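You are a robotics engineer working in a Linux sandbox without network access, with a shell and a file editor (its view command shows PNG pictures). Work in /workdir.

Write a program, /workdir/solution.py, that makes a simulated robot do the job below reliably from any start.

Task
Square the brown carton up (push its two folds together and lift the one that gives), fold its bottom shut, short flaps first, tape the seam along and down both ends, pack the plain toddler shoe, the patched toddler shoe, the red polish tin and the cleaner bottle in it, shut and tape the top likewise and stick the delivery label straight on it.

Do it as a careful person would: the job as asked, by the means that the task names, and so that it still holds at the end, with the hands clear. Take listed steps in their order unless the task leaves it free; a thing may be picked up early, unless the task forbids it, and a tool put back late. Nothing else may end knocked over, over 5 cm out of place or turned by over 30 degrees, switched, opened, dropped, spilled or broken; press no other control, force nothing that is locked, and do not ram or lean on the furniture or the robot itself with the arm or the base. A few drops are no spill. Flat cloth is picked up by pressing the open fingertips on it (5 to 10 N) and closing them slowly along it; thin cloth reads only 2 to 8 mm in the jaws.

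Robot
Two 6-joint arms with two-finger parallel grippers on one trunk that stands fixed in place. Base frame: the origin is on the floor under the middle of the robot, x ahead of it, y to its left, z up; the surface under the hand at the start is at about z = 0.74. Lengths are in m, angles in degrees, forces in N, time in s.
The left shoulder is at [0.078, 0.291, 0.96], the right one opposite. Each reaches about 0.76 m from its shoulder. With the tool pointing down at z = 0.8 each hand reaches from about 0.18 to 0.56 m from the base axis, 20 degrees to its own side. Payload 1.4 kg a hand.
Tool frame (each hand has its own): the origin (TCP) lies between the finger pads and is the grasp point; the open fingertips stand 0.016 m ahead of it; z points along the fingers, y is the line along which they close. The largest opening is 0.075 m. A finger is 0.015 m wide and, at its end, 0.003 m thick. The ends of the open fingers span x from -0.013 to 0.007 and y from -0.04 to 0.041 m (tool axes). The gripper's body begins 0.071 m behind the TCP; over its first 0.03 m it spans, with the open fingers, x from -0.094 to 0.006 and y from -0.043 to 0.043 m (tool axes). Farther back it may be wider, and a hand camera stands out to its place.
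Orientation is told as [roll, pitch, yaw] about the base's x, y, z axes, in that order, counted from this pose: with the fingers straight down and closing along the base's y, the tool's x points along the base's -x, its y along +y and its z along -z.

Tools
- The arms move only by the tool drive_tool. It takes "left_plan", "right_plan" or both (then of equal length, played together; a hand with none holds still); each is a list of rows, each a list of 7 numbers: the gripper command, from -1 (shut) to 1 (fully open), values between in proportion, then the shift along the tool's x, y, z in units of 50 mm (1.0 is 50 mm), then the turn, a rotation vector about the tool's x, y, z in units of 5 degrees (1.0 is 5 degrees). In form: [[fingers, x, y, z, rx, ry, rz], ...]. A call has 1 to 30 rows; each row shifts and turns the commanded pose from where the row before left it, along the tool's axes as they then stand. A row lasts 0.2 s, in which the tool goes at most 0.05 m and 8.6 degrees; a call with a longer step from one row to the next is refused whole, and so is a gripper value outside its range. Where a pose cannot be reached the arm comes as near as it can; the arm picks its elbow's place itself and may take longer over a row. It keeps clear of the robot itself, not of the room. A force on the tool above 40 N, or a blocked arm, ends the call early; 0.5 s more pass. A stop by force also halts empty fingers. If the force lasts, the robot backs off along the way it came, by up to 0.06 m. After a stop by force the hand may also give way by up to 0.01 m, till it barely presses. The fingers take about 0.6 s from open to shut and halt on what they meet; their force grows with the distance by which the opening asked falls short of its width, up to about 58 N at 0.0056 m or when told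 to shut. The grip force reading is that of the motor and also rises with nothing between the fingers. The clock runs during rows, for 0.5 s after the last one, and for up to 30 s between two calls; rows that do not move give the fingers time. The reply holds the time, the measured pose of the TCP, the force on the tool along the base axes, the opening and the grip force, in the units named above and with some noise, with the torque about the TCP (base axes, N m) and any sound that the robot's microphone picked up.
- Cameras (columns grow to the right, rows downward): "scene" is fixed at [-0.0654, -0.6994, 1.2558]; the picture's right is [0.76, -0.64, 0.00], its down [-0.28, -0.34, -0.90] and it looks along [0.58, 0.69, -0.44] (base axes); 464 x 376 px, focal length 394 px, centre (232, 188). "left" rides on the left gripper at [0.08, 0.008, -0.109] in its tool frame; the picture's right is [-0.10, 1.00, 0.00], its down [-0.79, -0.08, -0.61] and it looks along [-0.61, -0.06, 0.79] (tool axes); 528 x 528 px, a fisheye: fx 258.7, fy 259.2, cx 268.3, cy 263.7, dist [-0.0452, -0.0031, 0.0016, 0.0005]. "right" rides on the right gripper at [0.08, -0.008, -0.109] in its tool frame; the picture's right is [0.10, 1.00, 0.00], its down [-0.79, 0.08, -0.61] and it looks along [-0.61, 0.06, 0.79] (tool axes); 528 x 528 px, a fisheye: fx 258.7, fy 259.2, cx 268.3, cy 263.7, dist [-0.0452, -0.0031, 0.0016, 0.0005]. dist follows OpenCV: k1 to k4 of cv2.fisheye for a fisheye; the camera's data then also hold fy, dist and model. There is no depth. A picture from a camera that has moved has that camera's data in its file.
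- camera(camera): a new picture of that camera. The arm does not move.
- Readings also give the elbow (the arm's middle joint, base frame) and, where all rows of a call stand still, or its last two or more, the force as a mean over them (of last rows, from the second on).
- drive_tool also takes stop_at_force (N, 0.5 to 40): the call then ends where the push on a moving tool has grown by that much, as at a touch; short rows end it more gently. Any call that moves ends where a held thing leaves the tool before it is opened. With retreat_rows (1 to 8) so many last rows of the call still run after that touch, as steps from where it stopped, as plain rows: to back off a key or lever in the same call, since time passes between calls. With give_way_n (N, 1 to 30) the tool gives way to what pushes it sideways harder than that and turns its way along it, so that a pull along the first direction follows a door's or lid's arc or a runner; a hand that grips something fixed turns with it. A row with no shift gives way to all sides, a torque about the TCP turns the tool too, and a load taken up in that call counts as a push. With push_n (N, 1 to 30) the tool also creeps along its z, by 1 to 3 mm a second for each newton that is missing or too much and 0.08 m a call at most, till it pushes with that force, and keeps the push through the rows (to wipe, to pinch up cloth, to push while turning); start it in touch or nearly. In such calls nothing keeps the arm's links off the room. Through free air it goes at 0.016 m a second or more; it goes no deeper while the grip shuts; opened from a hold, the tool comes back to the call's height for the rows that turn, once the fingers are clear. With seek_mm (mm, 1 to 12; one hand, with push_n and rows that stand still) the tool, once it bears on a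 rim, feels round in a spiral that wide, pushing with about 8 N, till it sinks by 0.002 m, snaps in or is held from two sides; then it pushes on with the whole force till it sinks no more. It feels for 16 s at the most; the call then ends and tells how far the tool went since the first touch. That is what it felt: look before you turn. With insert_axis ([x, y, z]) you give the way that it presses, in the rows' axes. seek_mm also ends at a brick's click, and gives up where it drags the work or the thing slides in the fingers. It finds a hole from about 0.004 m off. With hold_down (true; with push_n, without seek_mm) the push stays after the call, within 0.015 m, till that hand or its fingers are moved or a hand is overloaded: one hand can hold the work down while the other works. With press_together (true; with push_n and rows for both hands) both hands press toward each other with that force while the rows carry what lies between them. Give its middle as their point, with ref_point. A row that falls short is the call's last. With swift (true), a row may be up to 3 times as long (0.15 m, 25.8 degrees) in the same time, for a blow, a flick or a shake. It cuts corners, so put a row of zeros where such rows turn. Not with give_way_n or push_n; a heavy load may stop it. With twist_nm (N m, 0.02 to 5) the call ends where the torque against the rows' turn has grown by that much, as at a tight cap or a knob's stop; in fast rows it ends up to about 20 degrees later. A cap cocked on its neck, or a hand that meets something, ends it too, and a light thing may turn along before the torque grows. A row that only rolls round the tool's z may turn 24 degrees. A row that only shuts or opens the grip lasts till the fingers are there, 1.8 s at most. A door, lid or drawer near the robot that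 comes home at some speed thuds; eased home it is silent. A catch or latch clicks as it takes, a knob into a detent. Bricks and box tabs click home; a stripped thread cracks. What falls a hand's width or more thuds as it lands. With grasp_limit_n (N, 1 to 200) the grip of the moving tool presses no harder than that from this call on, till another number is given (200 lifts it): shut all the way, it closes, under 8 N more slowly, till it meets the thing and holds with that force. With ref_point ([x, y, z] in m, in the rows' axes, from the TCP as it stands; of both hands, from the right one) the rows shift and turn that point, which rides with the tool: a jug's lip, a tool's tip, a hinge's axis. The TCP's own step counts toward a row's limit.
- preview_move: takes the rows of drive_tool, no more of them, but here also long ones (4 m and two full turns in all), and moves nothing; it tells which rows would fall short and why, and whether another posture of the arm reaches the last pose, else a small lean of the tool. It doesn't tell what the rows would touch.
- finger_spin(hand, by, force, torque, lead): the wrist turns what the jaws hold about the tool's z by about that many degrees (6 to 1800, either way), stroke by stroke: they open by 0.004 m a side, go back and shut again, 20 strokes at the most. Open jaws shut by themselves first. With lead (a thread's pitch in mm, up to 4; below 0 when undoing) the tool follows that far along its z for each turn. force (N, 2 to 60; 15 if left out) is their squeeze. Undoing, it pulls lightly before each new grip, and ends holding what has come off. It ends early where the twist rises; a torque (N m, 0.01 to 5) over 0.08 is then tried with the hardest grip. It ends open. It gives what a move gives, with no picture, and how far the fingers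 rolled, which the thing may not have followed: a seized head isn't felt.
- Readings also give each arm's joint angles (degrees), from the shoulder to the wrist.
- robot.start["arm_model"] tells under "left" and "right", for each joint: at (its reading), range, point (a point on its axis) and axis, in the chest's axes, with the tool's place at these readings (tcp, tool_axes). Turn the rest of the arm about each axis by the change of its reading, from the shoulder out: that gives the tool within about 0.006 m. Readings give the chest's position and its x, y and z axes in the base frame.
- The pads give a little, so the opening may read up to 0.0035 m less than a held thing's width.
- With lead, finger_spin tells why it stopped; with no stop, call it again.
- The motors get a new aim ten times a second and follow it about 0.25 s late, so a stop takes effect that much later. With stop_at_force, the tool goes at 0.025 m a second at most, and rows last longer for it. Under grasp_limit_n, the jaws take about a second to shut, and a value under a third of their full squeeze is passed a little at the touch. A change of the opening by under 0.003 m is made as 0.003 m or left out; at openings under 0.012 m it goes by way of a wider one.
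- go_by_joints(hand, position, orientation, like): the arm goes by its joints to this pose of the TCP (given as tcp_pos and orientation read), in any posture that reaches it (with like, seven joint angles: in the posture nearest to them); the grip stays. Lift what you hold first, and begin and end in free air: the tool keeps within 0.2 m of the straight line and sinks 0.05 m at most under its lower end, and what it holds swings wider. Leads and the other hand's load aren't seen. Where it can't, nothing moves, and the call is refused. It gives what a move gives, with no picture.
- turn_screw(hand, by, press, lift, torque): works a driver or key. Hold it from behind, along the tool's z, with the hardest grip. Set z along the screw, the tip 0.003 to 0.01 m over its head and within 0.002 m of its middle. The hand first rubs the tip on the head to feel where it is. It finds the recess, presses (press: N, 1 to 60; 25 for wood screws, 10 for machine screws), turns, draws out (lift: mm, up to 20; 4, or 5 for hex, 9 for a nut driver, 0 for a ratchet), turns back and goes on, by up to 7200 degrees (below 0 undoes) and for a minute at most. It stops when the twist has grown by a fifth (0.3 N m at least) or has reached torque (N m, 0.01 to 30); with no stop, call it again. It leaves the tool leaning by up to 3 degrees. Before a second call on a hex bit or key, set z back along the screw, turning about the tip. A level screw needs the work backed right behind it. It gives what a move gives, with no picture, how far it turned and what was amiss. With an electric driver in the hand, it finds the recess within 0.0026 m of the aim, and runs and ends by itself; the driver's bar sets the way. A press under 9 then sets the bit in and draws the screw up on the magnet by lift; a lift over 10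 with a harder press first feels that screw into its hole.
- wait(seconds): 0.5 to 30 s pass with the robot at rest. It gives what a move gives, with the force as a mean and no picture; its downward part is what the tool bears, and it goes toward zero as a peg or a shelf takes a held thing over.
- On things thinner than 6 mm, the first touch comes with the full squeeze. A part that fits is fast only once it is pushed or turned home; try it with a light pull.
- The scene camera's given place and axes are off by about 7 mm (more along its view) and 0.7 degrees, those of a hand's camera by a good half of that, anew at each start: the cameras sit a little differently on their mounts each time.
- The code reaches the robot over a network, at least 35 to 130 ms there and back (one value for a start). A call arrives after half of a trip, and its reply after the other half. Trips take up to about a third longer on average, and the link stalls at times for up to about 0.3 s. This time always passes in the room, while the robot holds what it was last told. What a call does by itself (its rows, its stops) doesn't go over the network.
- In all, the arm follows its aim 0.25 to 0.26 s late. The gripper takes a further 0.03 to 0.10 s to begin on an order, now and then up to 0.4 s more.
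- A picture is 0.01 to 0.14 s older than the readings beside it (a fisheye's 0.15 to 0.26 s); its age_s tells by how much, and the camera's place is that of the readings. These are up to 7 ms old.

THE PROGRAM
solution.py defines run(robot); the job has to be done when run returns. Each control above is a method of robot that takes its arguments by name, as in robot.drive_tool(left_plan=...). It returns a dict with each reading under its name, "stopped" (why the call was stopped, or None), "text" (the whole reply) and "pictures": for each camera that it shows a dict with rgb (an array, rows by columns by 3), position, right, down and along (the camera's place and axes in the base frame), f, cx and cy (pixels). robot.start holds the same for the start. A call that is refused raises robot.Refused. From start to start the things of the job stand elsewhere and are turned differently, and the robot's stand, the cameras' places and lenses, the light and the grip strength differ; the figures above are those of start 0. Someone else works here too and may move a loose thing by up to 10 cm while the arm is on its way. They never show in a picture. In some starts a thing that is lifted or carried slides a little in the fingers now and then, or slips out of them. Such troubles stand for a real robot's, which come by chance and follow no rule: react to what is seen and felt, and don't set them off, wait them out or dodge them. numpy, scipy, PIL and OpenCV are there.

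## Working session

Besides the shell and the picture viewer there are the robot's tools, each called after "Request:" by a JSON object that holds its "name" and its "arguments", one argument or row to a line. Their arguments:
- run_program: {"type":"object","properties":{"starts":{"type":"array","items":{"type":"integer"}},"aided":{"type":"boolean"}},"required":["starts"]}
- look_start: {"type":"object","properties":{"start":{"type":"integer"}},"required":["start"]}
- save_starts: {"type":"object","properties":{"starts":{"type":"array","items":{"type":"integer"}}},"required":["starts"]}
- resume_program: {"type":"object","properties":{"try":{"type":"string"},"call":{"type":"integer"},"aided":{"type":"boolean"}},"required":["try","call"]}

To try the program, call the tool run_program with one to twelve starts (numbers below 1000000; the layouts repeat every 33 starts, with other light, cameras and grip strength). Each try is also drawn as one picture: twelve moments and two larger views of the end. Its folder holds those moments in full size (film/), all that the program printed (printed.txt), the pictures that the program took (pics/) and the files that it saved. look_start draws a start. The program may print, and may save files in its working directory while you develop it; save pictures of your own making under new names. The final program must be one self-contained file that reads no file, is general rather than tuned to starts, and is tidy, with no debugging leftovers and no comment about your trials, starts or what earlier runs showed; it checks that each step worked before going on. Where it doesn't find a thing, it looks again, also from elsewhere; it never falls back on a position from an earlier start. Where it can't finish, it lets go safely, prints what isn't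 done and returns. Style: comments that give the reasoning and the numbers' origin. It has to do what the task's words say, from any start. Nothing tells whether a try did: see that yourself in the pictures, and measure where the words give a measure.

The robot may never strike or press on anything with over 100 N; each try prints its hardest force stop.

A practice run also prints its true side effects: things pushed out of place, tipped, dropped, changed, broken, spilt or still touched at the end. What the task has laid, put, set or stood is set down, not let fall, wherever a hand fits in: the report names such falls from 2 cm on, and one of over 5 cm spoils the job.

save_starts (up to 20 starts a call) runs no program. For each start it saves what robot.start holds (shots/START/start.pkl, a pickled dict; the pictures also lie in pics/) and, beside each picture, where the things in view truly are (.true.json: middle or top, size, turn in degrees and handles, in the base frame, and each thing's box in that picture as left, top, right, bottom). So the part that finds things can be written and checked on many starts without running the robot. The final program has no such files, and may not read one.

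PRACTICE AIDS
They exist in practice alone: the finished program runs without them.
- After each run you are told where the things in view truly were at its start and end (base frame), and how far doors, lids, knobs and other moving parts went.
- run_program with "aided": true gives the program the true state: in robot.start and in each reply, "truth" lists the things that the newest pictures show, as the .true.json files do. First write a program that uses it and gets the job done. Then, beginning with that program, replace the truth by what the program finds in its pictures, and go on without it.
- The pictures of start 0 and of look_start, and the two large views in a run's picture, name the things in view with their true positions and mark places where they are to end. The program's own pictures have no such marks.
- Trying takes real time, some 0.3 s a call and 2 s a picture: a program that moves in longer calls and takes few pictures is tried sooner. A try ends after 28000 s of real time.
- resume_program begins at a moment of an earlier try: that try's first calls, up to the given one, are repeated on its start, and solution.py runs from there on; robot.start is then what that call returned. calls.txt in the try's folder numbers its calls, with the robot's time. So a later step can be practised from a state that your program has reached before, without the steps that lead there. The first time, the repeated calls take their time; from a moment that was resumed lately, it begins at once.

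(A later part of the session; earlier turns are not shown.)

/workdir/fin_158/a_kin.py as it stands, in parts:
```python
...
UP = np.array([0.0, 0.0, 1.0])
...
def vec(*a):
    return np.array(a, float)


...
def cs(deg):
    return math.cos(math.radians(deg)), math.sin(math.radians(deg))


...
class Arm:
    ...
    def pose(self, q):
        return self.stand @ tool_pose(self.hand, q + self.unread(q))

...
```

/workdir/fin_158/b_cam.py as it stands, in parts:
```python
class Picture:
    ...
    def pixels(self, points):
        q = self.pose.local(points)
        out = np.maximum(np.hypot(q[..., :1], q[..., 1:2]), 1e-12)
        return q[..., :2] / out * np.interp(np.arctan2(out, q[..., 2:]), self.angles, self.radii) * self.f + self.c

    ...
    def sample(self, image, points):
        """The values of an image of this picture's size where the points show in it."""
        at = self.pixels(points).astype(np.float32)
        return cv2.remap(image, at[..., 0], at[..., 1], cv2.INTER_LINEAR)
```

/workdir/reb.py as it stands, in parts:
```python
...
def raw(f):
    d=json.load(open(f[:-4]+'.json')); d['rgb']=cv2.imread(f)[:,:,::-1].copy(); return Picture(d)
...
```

View /workdir/v/au_d.png

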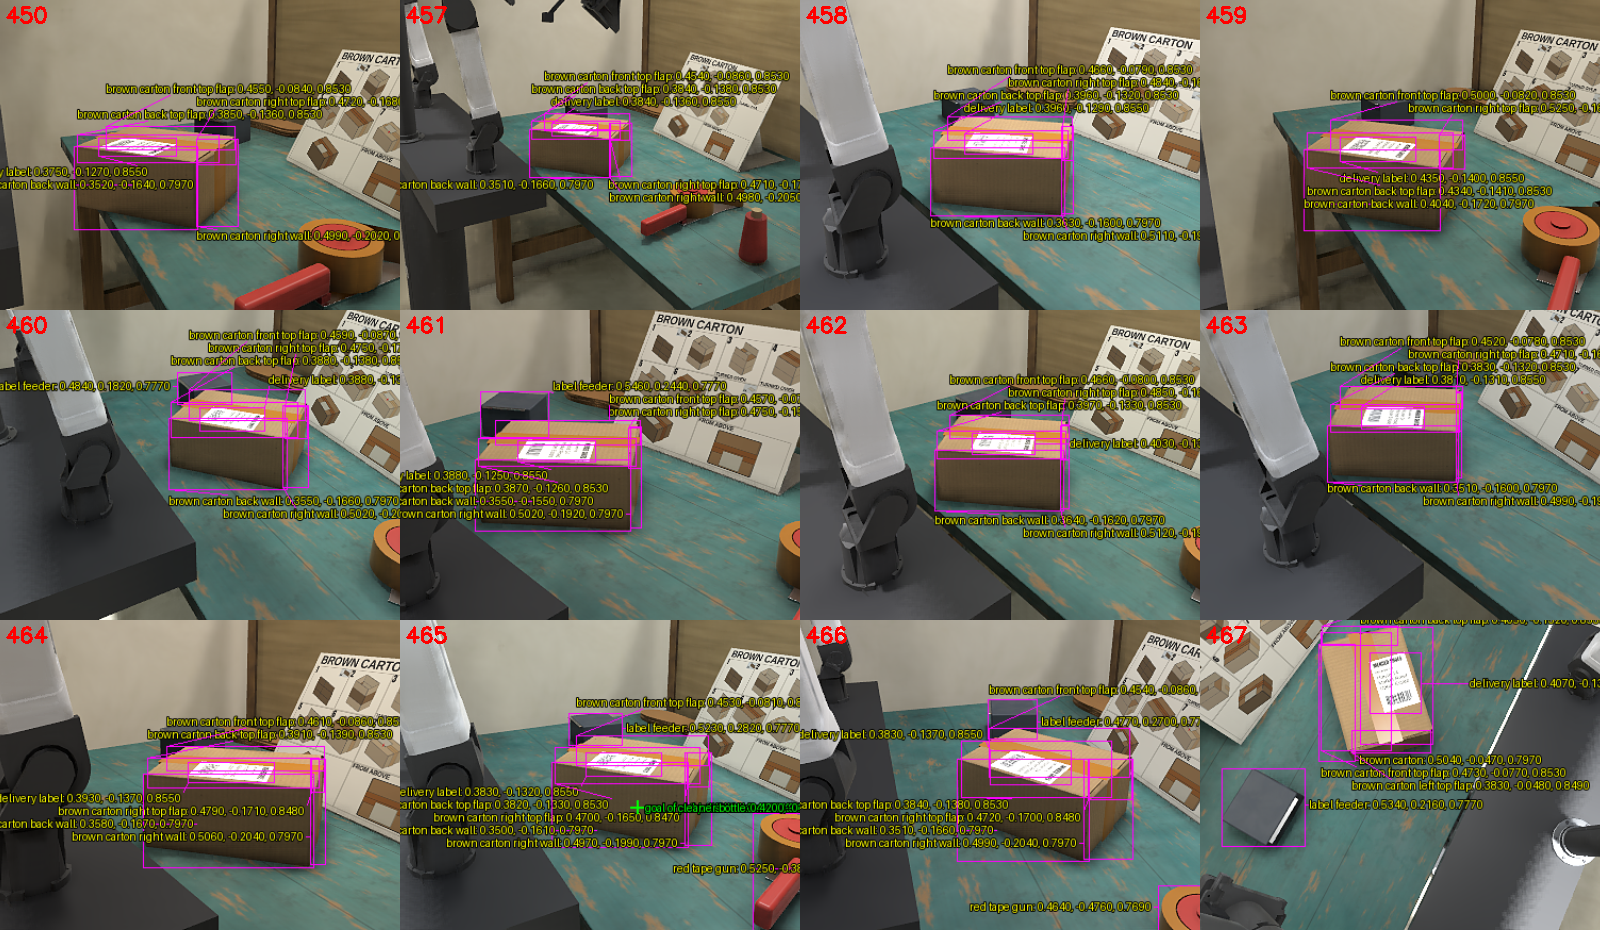

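View /workdir/v/m1.png

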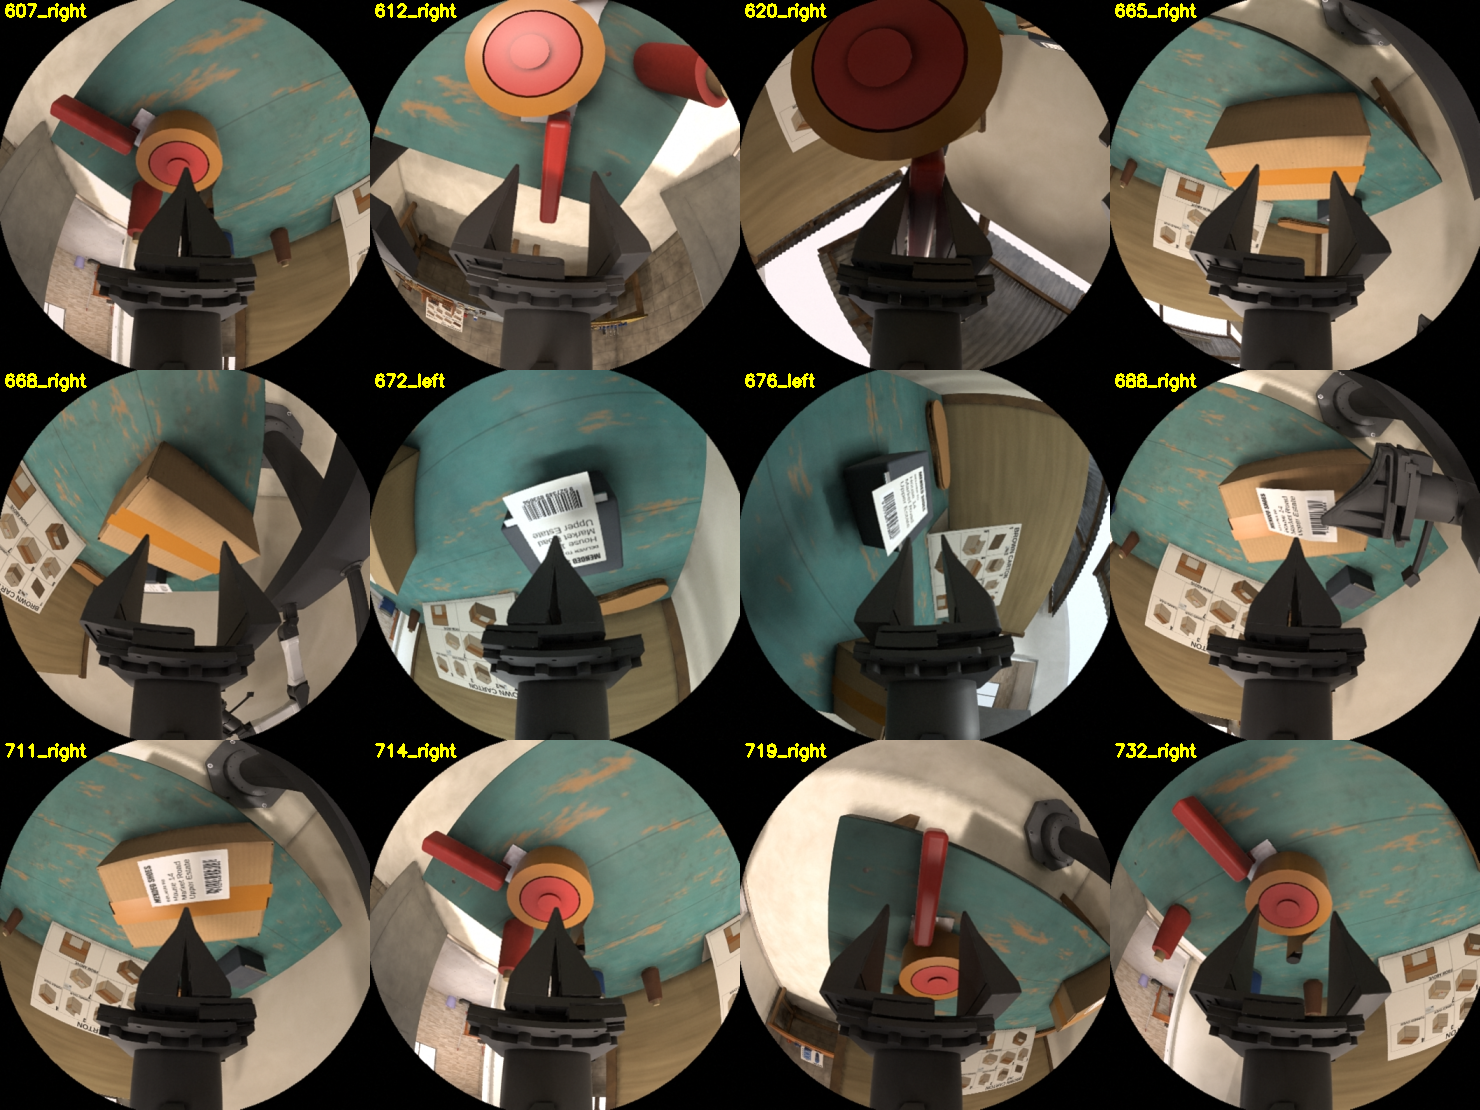

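```bash
cd /workdir && cat > audit3.py <<'E'
from reb import *
# middle of the front wall and turn at the end, from the reply
END={450:(.487,-.055,-49),457:(.487,-.058,-49),458:(.499,-.051,-48),459:(.53,-.052,-44),460:(.492,-.059,-50),461:(.489,-.045,-49),462:(.498,-.051,-48),463:(.484,-.049,-48),464:(.493,-.058,-49),465:(.486,-.053,-49),466:(.487,-.058,-49),467:(.504,-.047,-47)}
rows={1:[],-1:[]}
for s,(x,y,t) in END.items():
    r=f'runs/158_start{s}'; ax=vec(*cs(t),0); ay=vec(-ax[1],ax[0],0); mid=vec(x,y,0.797)-0.087*ay
    F=sorted((f for f in glob.glob(r+'/pics/*t.png')),key=lambda f:int(os.path.basename(f).split('_')[0])); P=[raw(f) for f in F[-22:]]
    last=max(i for i,p in enumerate(P) if p.pose.r[2,2]>0.5); P=P[last+1:]
    for e in (1,-1):
        c=mid+e*0.124*ax; u,v=np.meshgrid(np.linspace(-0.13,0.13,390),np.linspace(0.1,-0.1,300)); G=c+u[...,None]*ay*e+v[...,None]*UP
        def merit(p):
            d=p.pose.p-c; k=np.linalg.norm(p.pixels(c[None])[0]-p.c); return (k<285)*(e*ax@d)/np.linalg.norm(d)**2
        p=max(P,key=merit); im=p.sample(np.ascontiguousarray(p.rgb),G)[...,::-1].astype(float)
        im=np.clip(im*130/max(np.median(im[110:190,120:270,2]),10),0,255).astype(np.uint8).copy(); cv2.putText(im,f'{s} {"right" if e>0 else "left"}',(5,22),0,0.7,(0,0,255),2); rows[e].append(im)
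T=rows[1]+rows[-1]; cv2.imwrite('v/au_e.png',cv2.resize(np.vstack([np.hstack(T[i:i+6]) for i in range(0,24,6)]),None,fx=0.72,fy=0.72,interpolation=cv2.INTER_AREA))
E
python3 audit3.py
```

```text
(no output)
```

View /workdir/v/au_e.png

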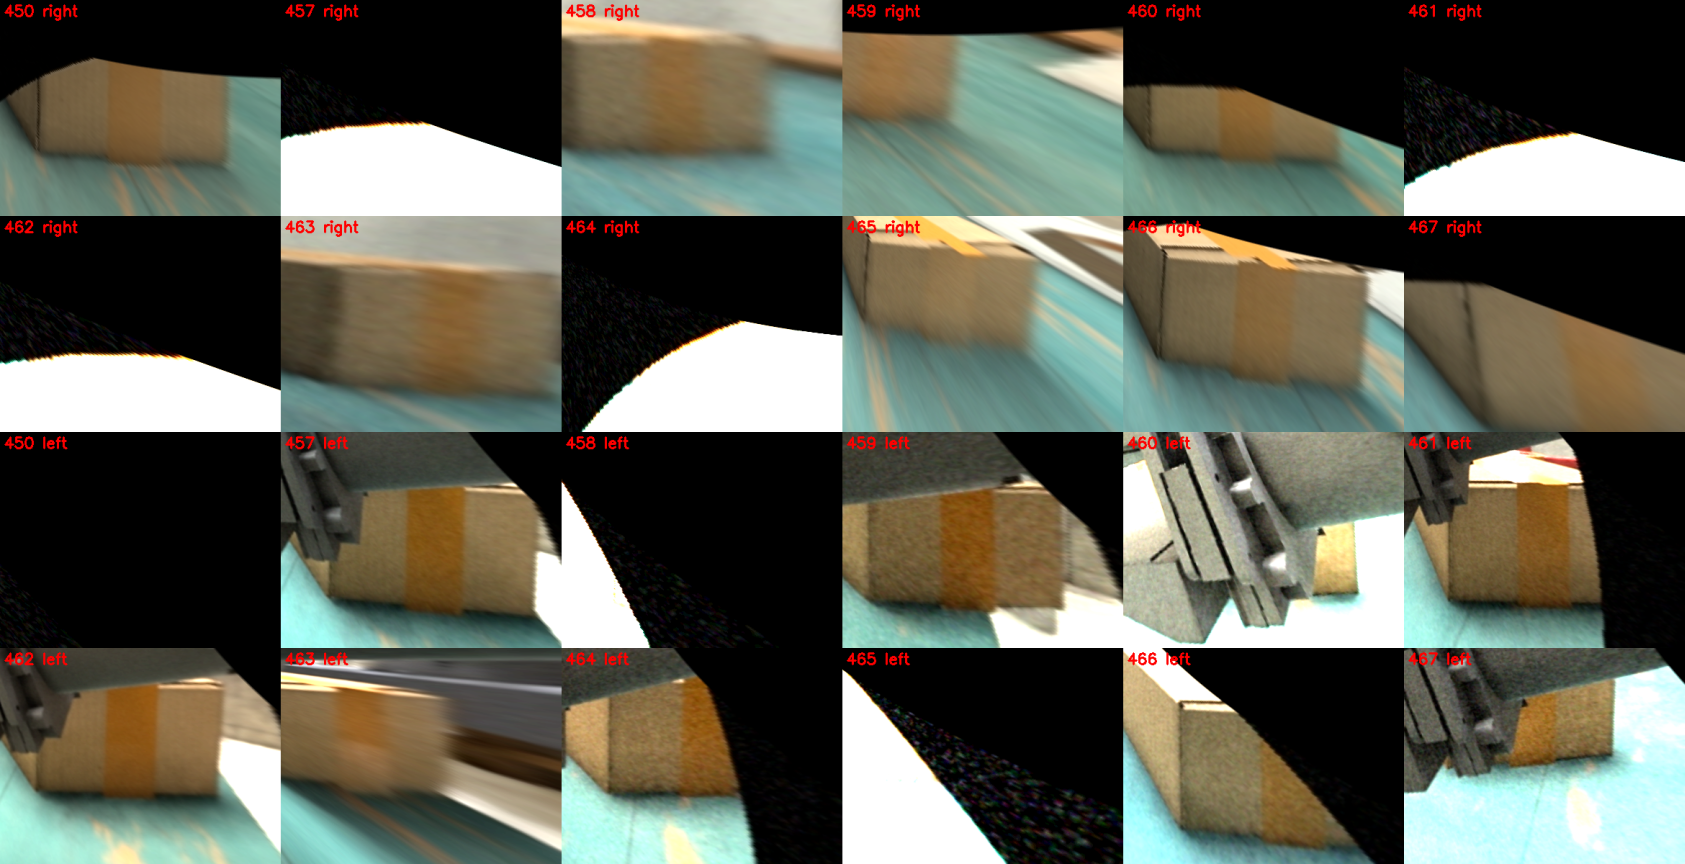

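```bash
cd /workdir && python3 - <<'E'
s=open('audit3.py').read()
s=s[:s.index("rows={1")]+'''T=[]
for s,e in ((457,1),(461,1),(462,1),(464,1),(450,-1),(458,-1),(460,-1),(465,-1)):
    x,y,t=END[s]; r=f'runs/158_start{s}'; ax=vec(*cs(t),0); ay=vec(-ax[1],ax[0],0); mid=vec(x,y,0.797)-0.087*ay
    F=sorted((f for f in glob.glob(r+'/pics/*t.png')),key=lambda f:int(os.path.basename(f).split('_')[0])); P=[raw(f) for f in F[-22:]]
    last=max(i for i,p in enumerate(P) if p.pose.r[2,2]>0.5); P=P[last+1:]
    c=mid+e*0.124*ax; u,v=np.meshgrid(np.linspace(-0.13,0.13,390),np.linspace(0.1,-0.1,300)); G=c+u[...,None]*ay*e+v[...,None]*UP
    def merit(p):
        d=p.pose.p-c; k=np.linalg.norm(p.pixels(c[None])[0]-p.c); return (k<255)*(e*ax@d)/np.linalg.norm(d)**2
    for p in sorted(P,key=merit)[::-1][:3]:
        im=p.sample(np.ascontiguousarray(p.rgb),G)[...,::-1].astype(float)*(merit(p)>0)
        im=np.clip(im*130/max(np.median(im[110:190,120:270,2]),40),0,255).astype(np.uint8).copy(); cv2.putText(im,f'{s} {"right" if e>0 else "left"}',(5,22),0,0.7,(0,0,255),2); T.append(im)
cv2.imwrite('v/au_e.png',cv2.resize(np.vstack([np.hstack(T[i:i+6]) for i in range(0,24,6)]),None,fx=0.68,fy=0.68,interpolation=cv2.INTER_AREA))
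'''
open('audit4.py','w').write(s)
E
python3 audit4.py; cmp solution.py final_158.py && echo "solution.py is the tested build"
```

```text
solution.py is the tested build
```

View /workdir/v/au_e.png

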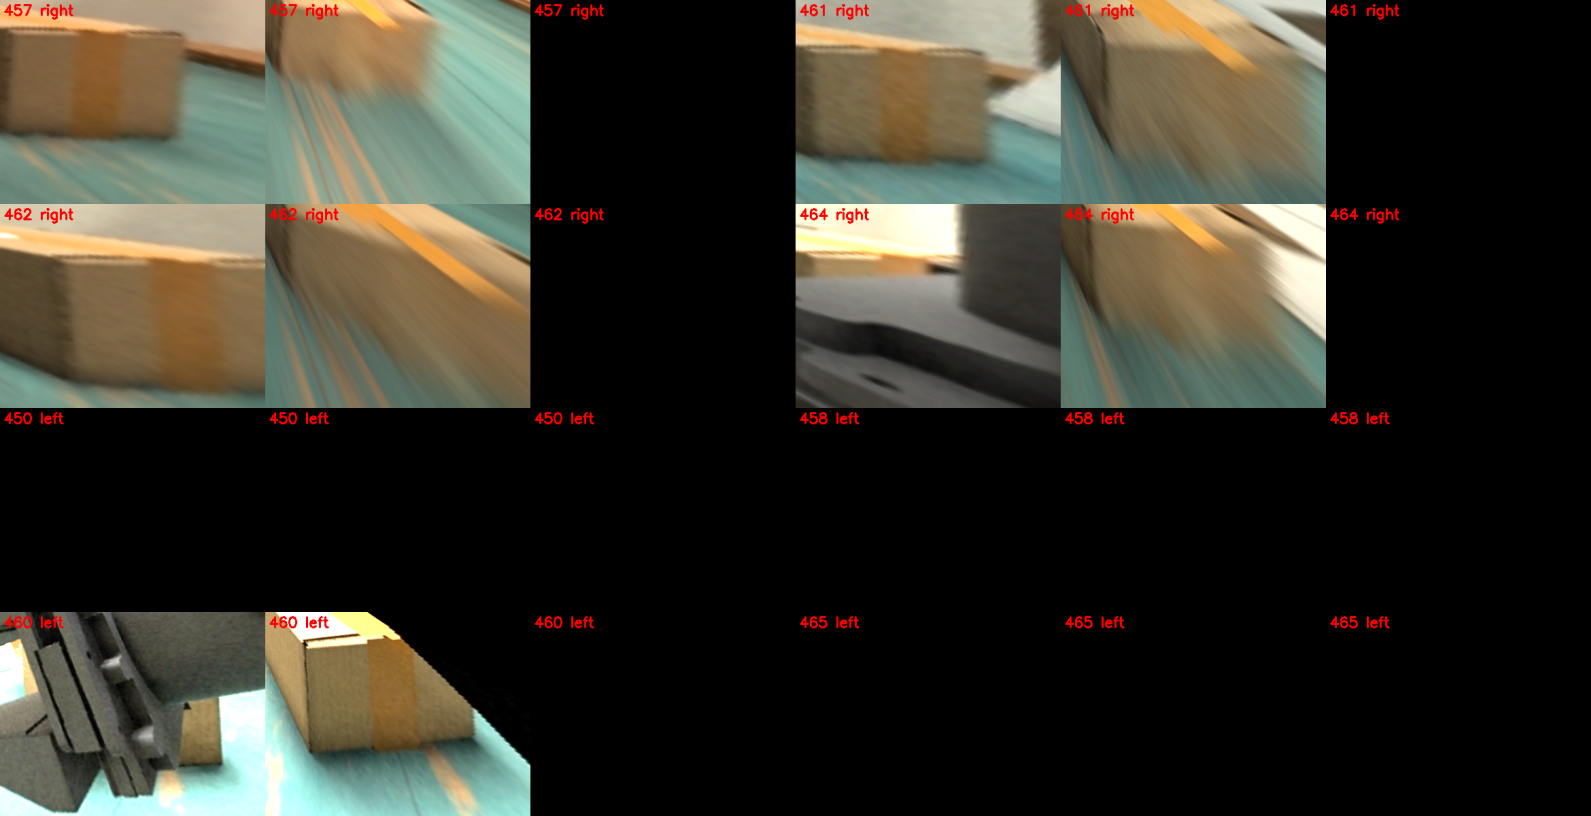

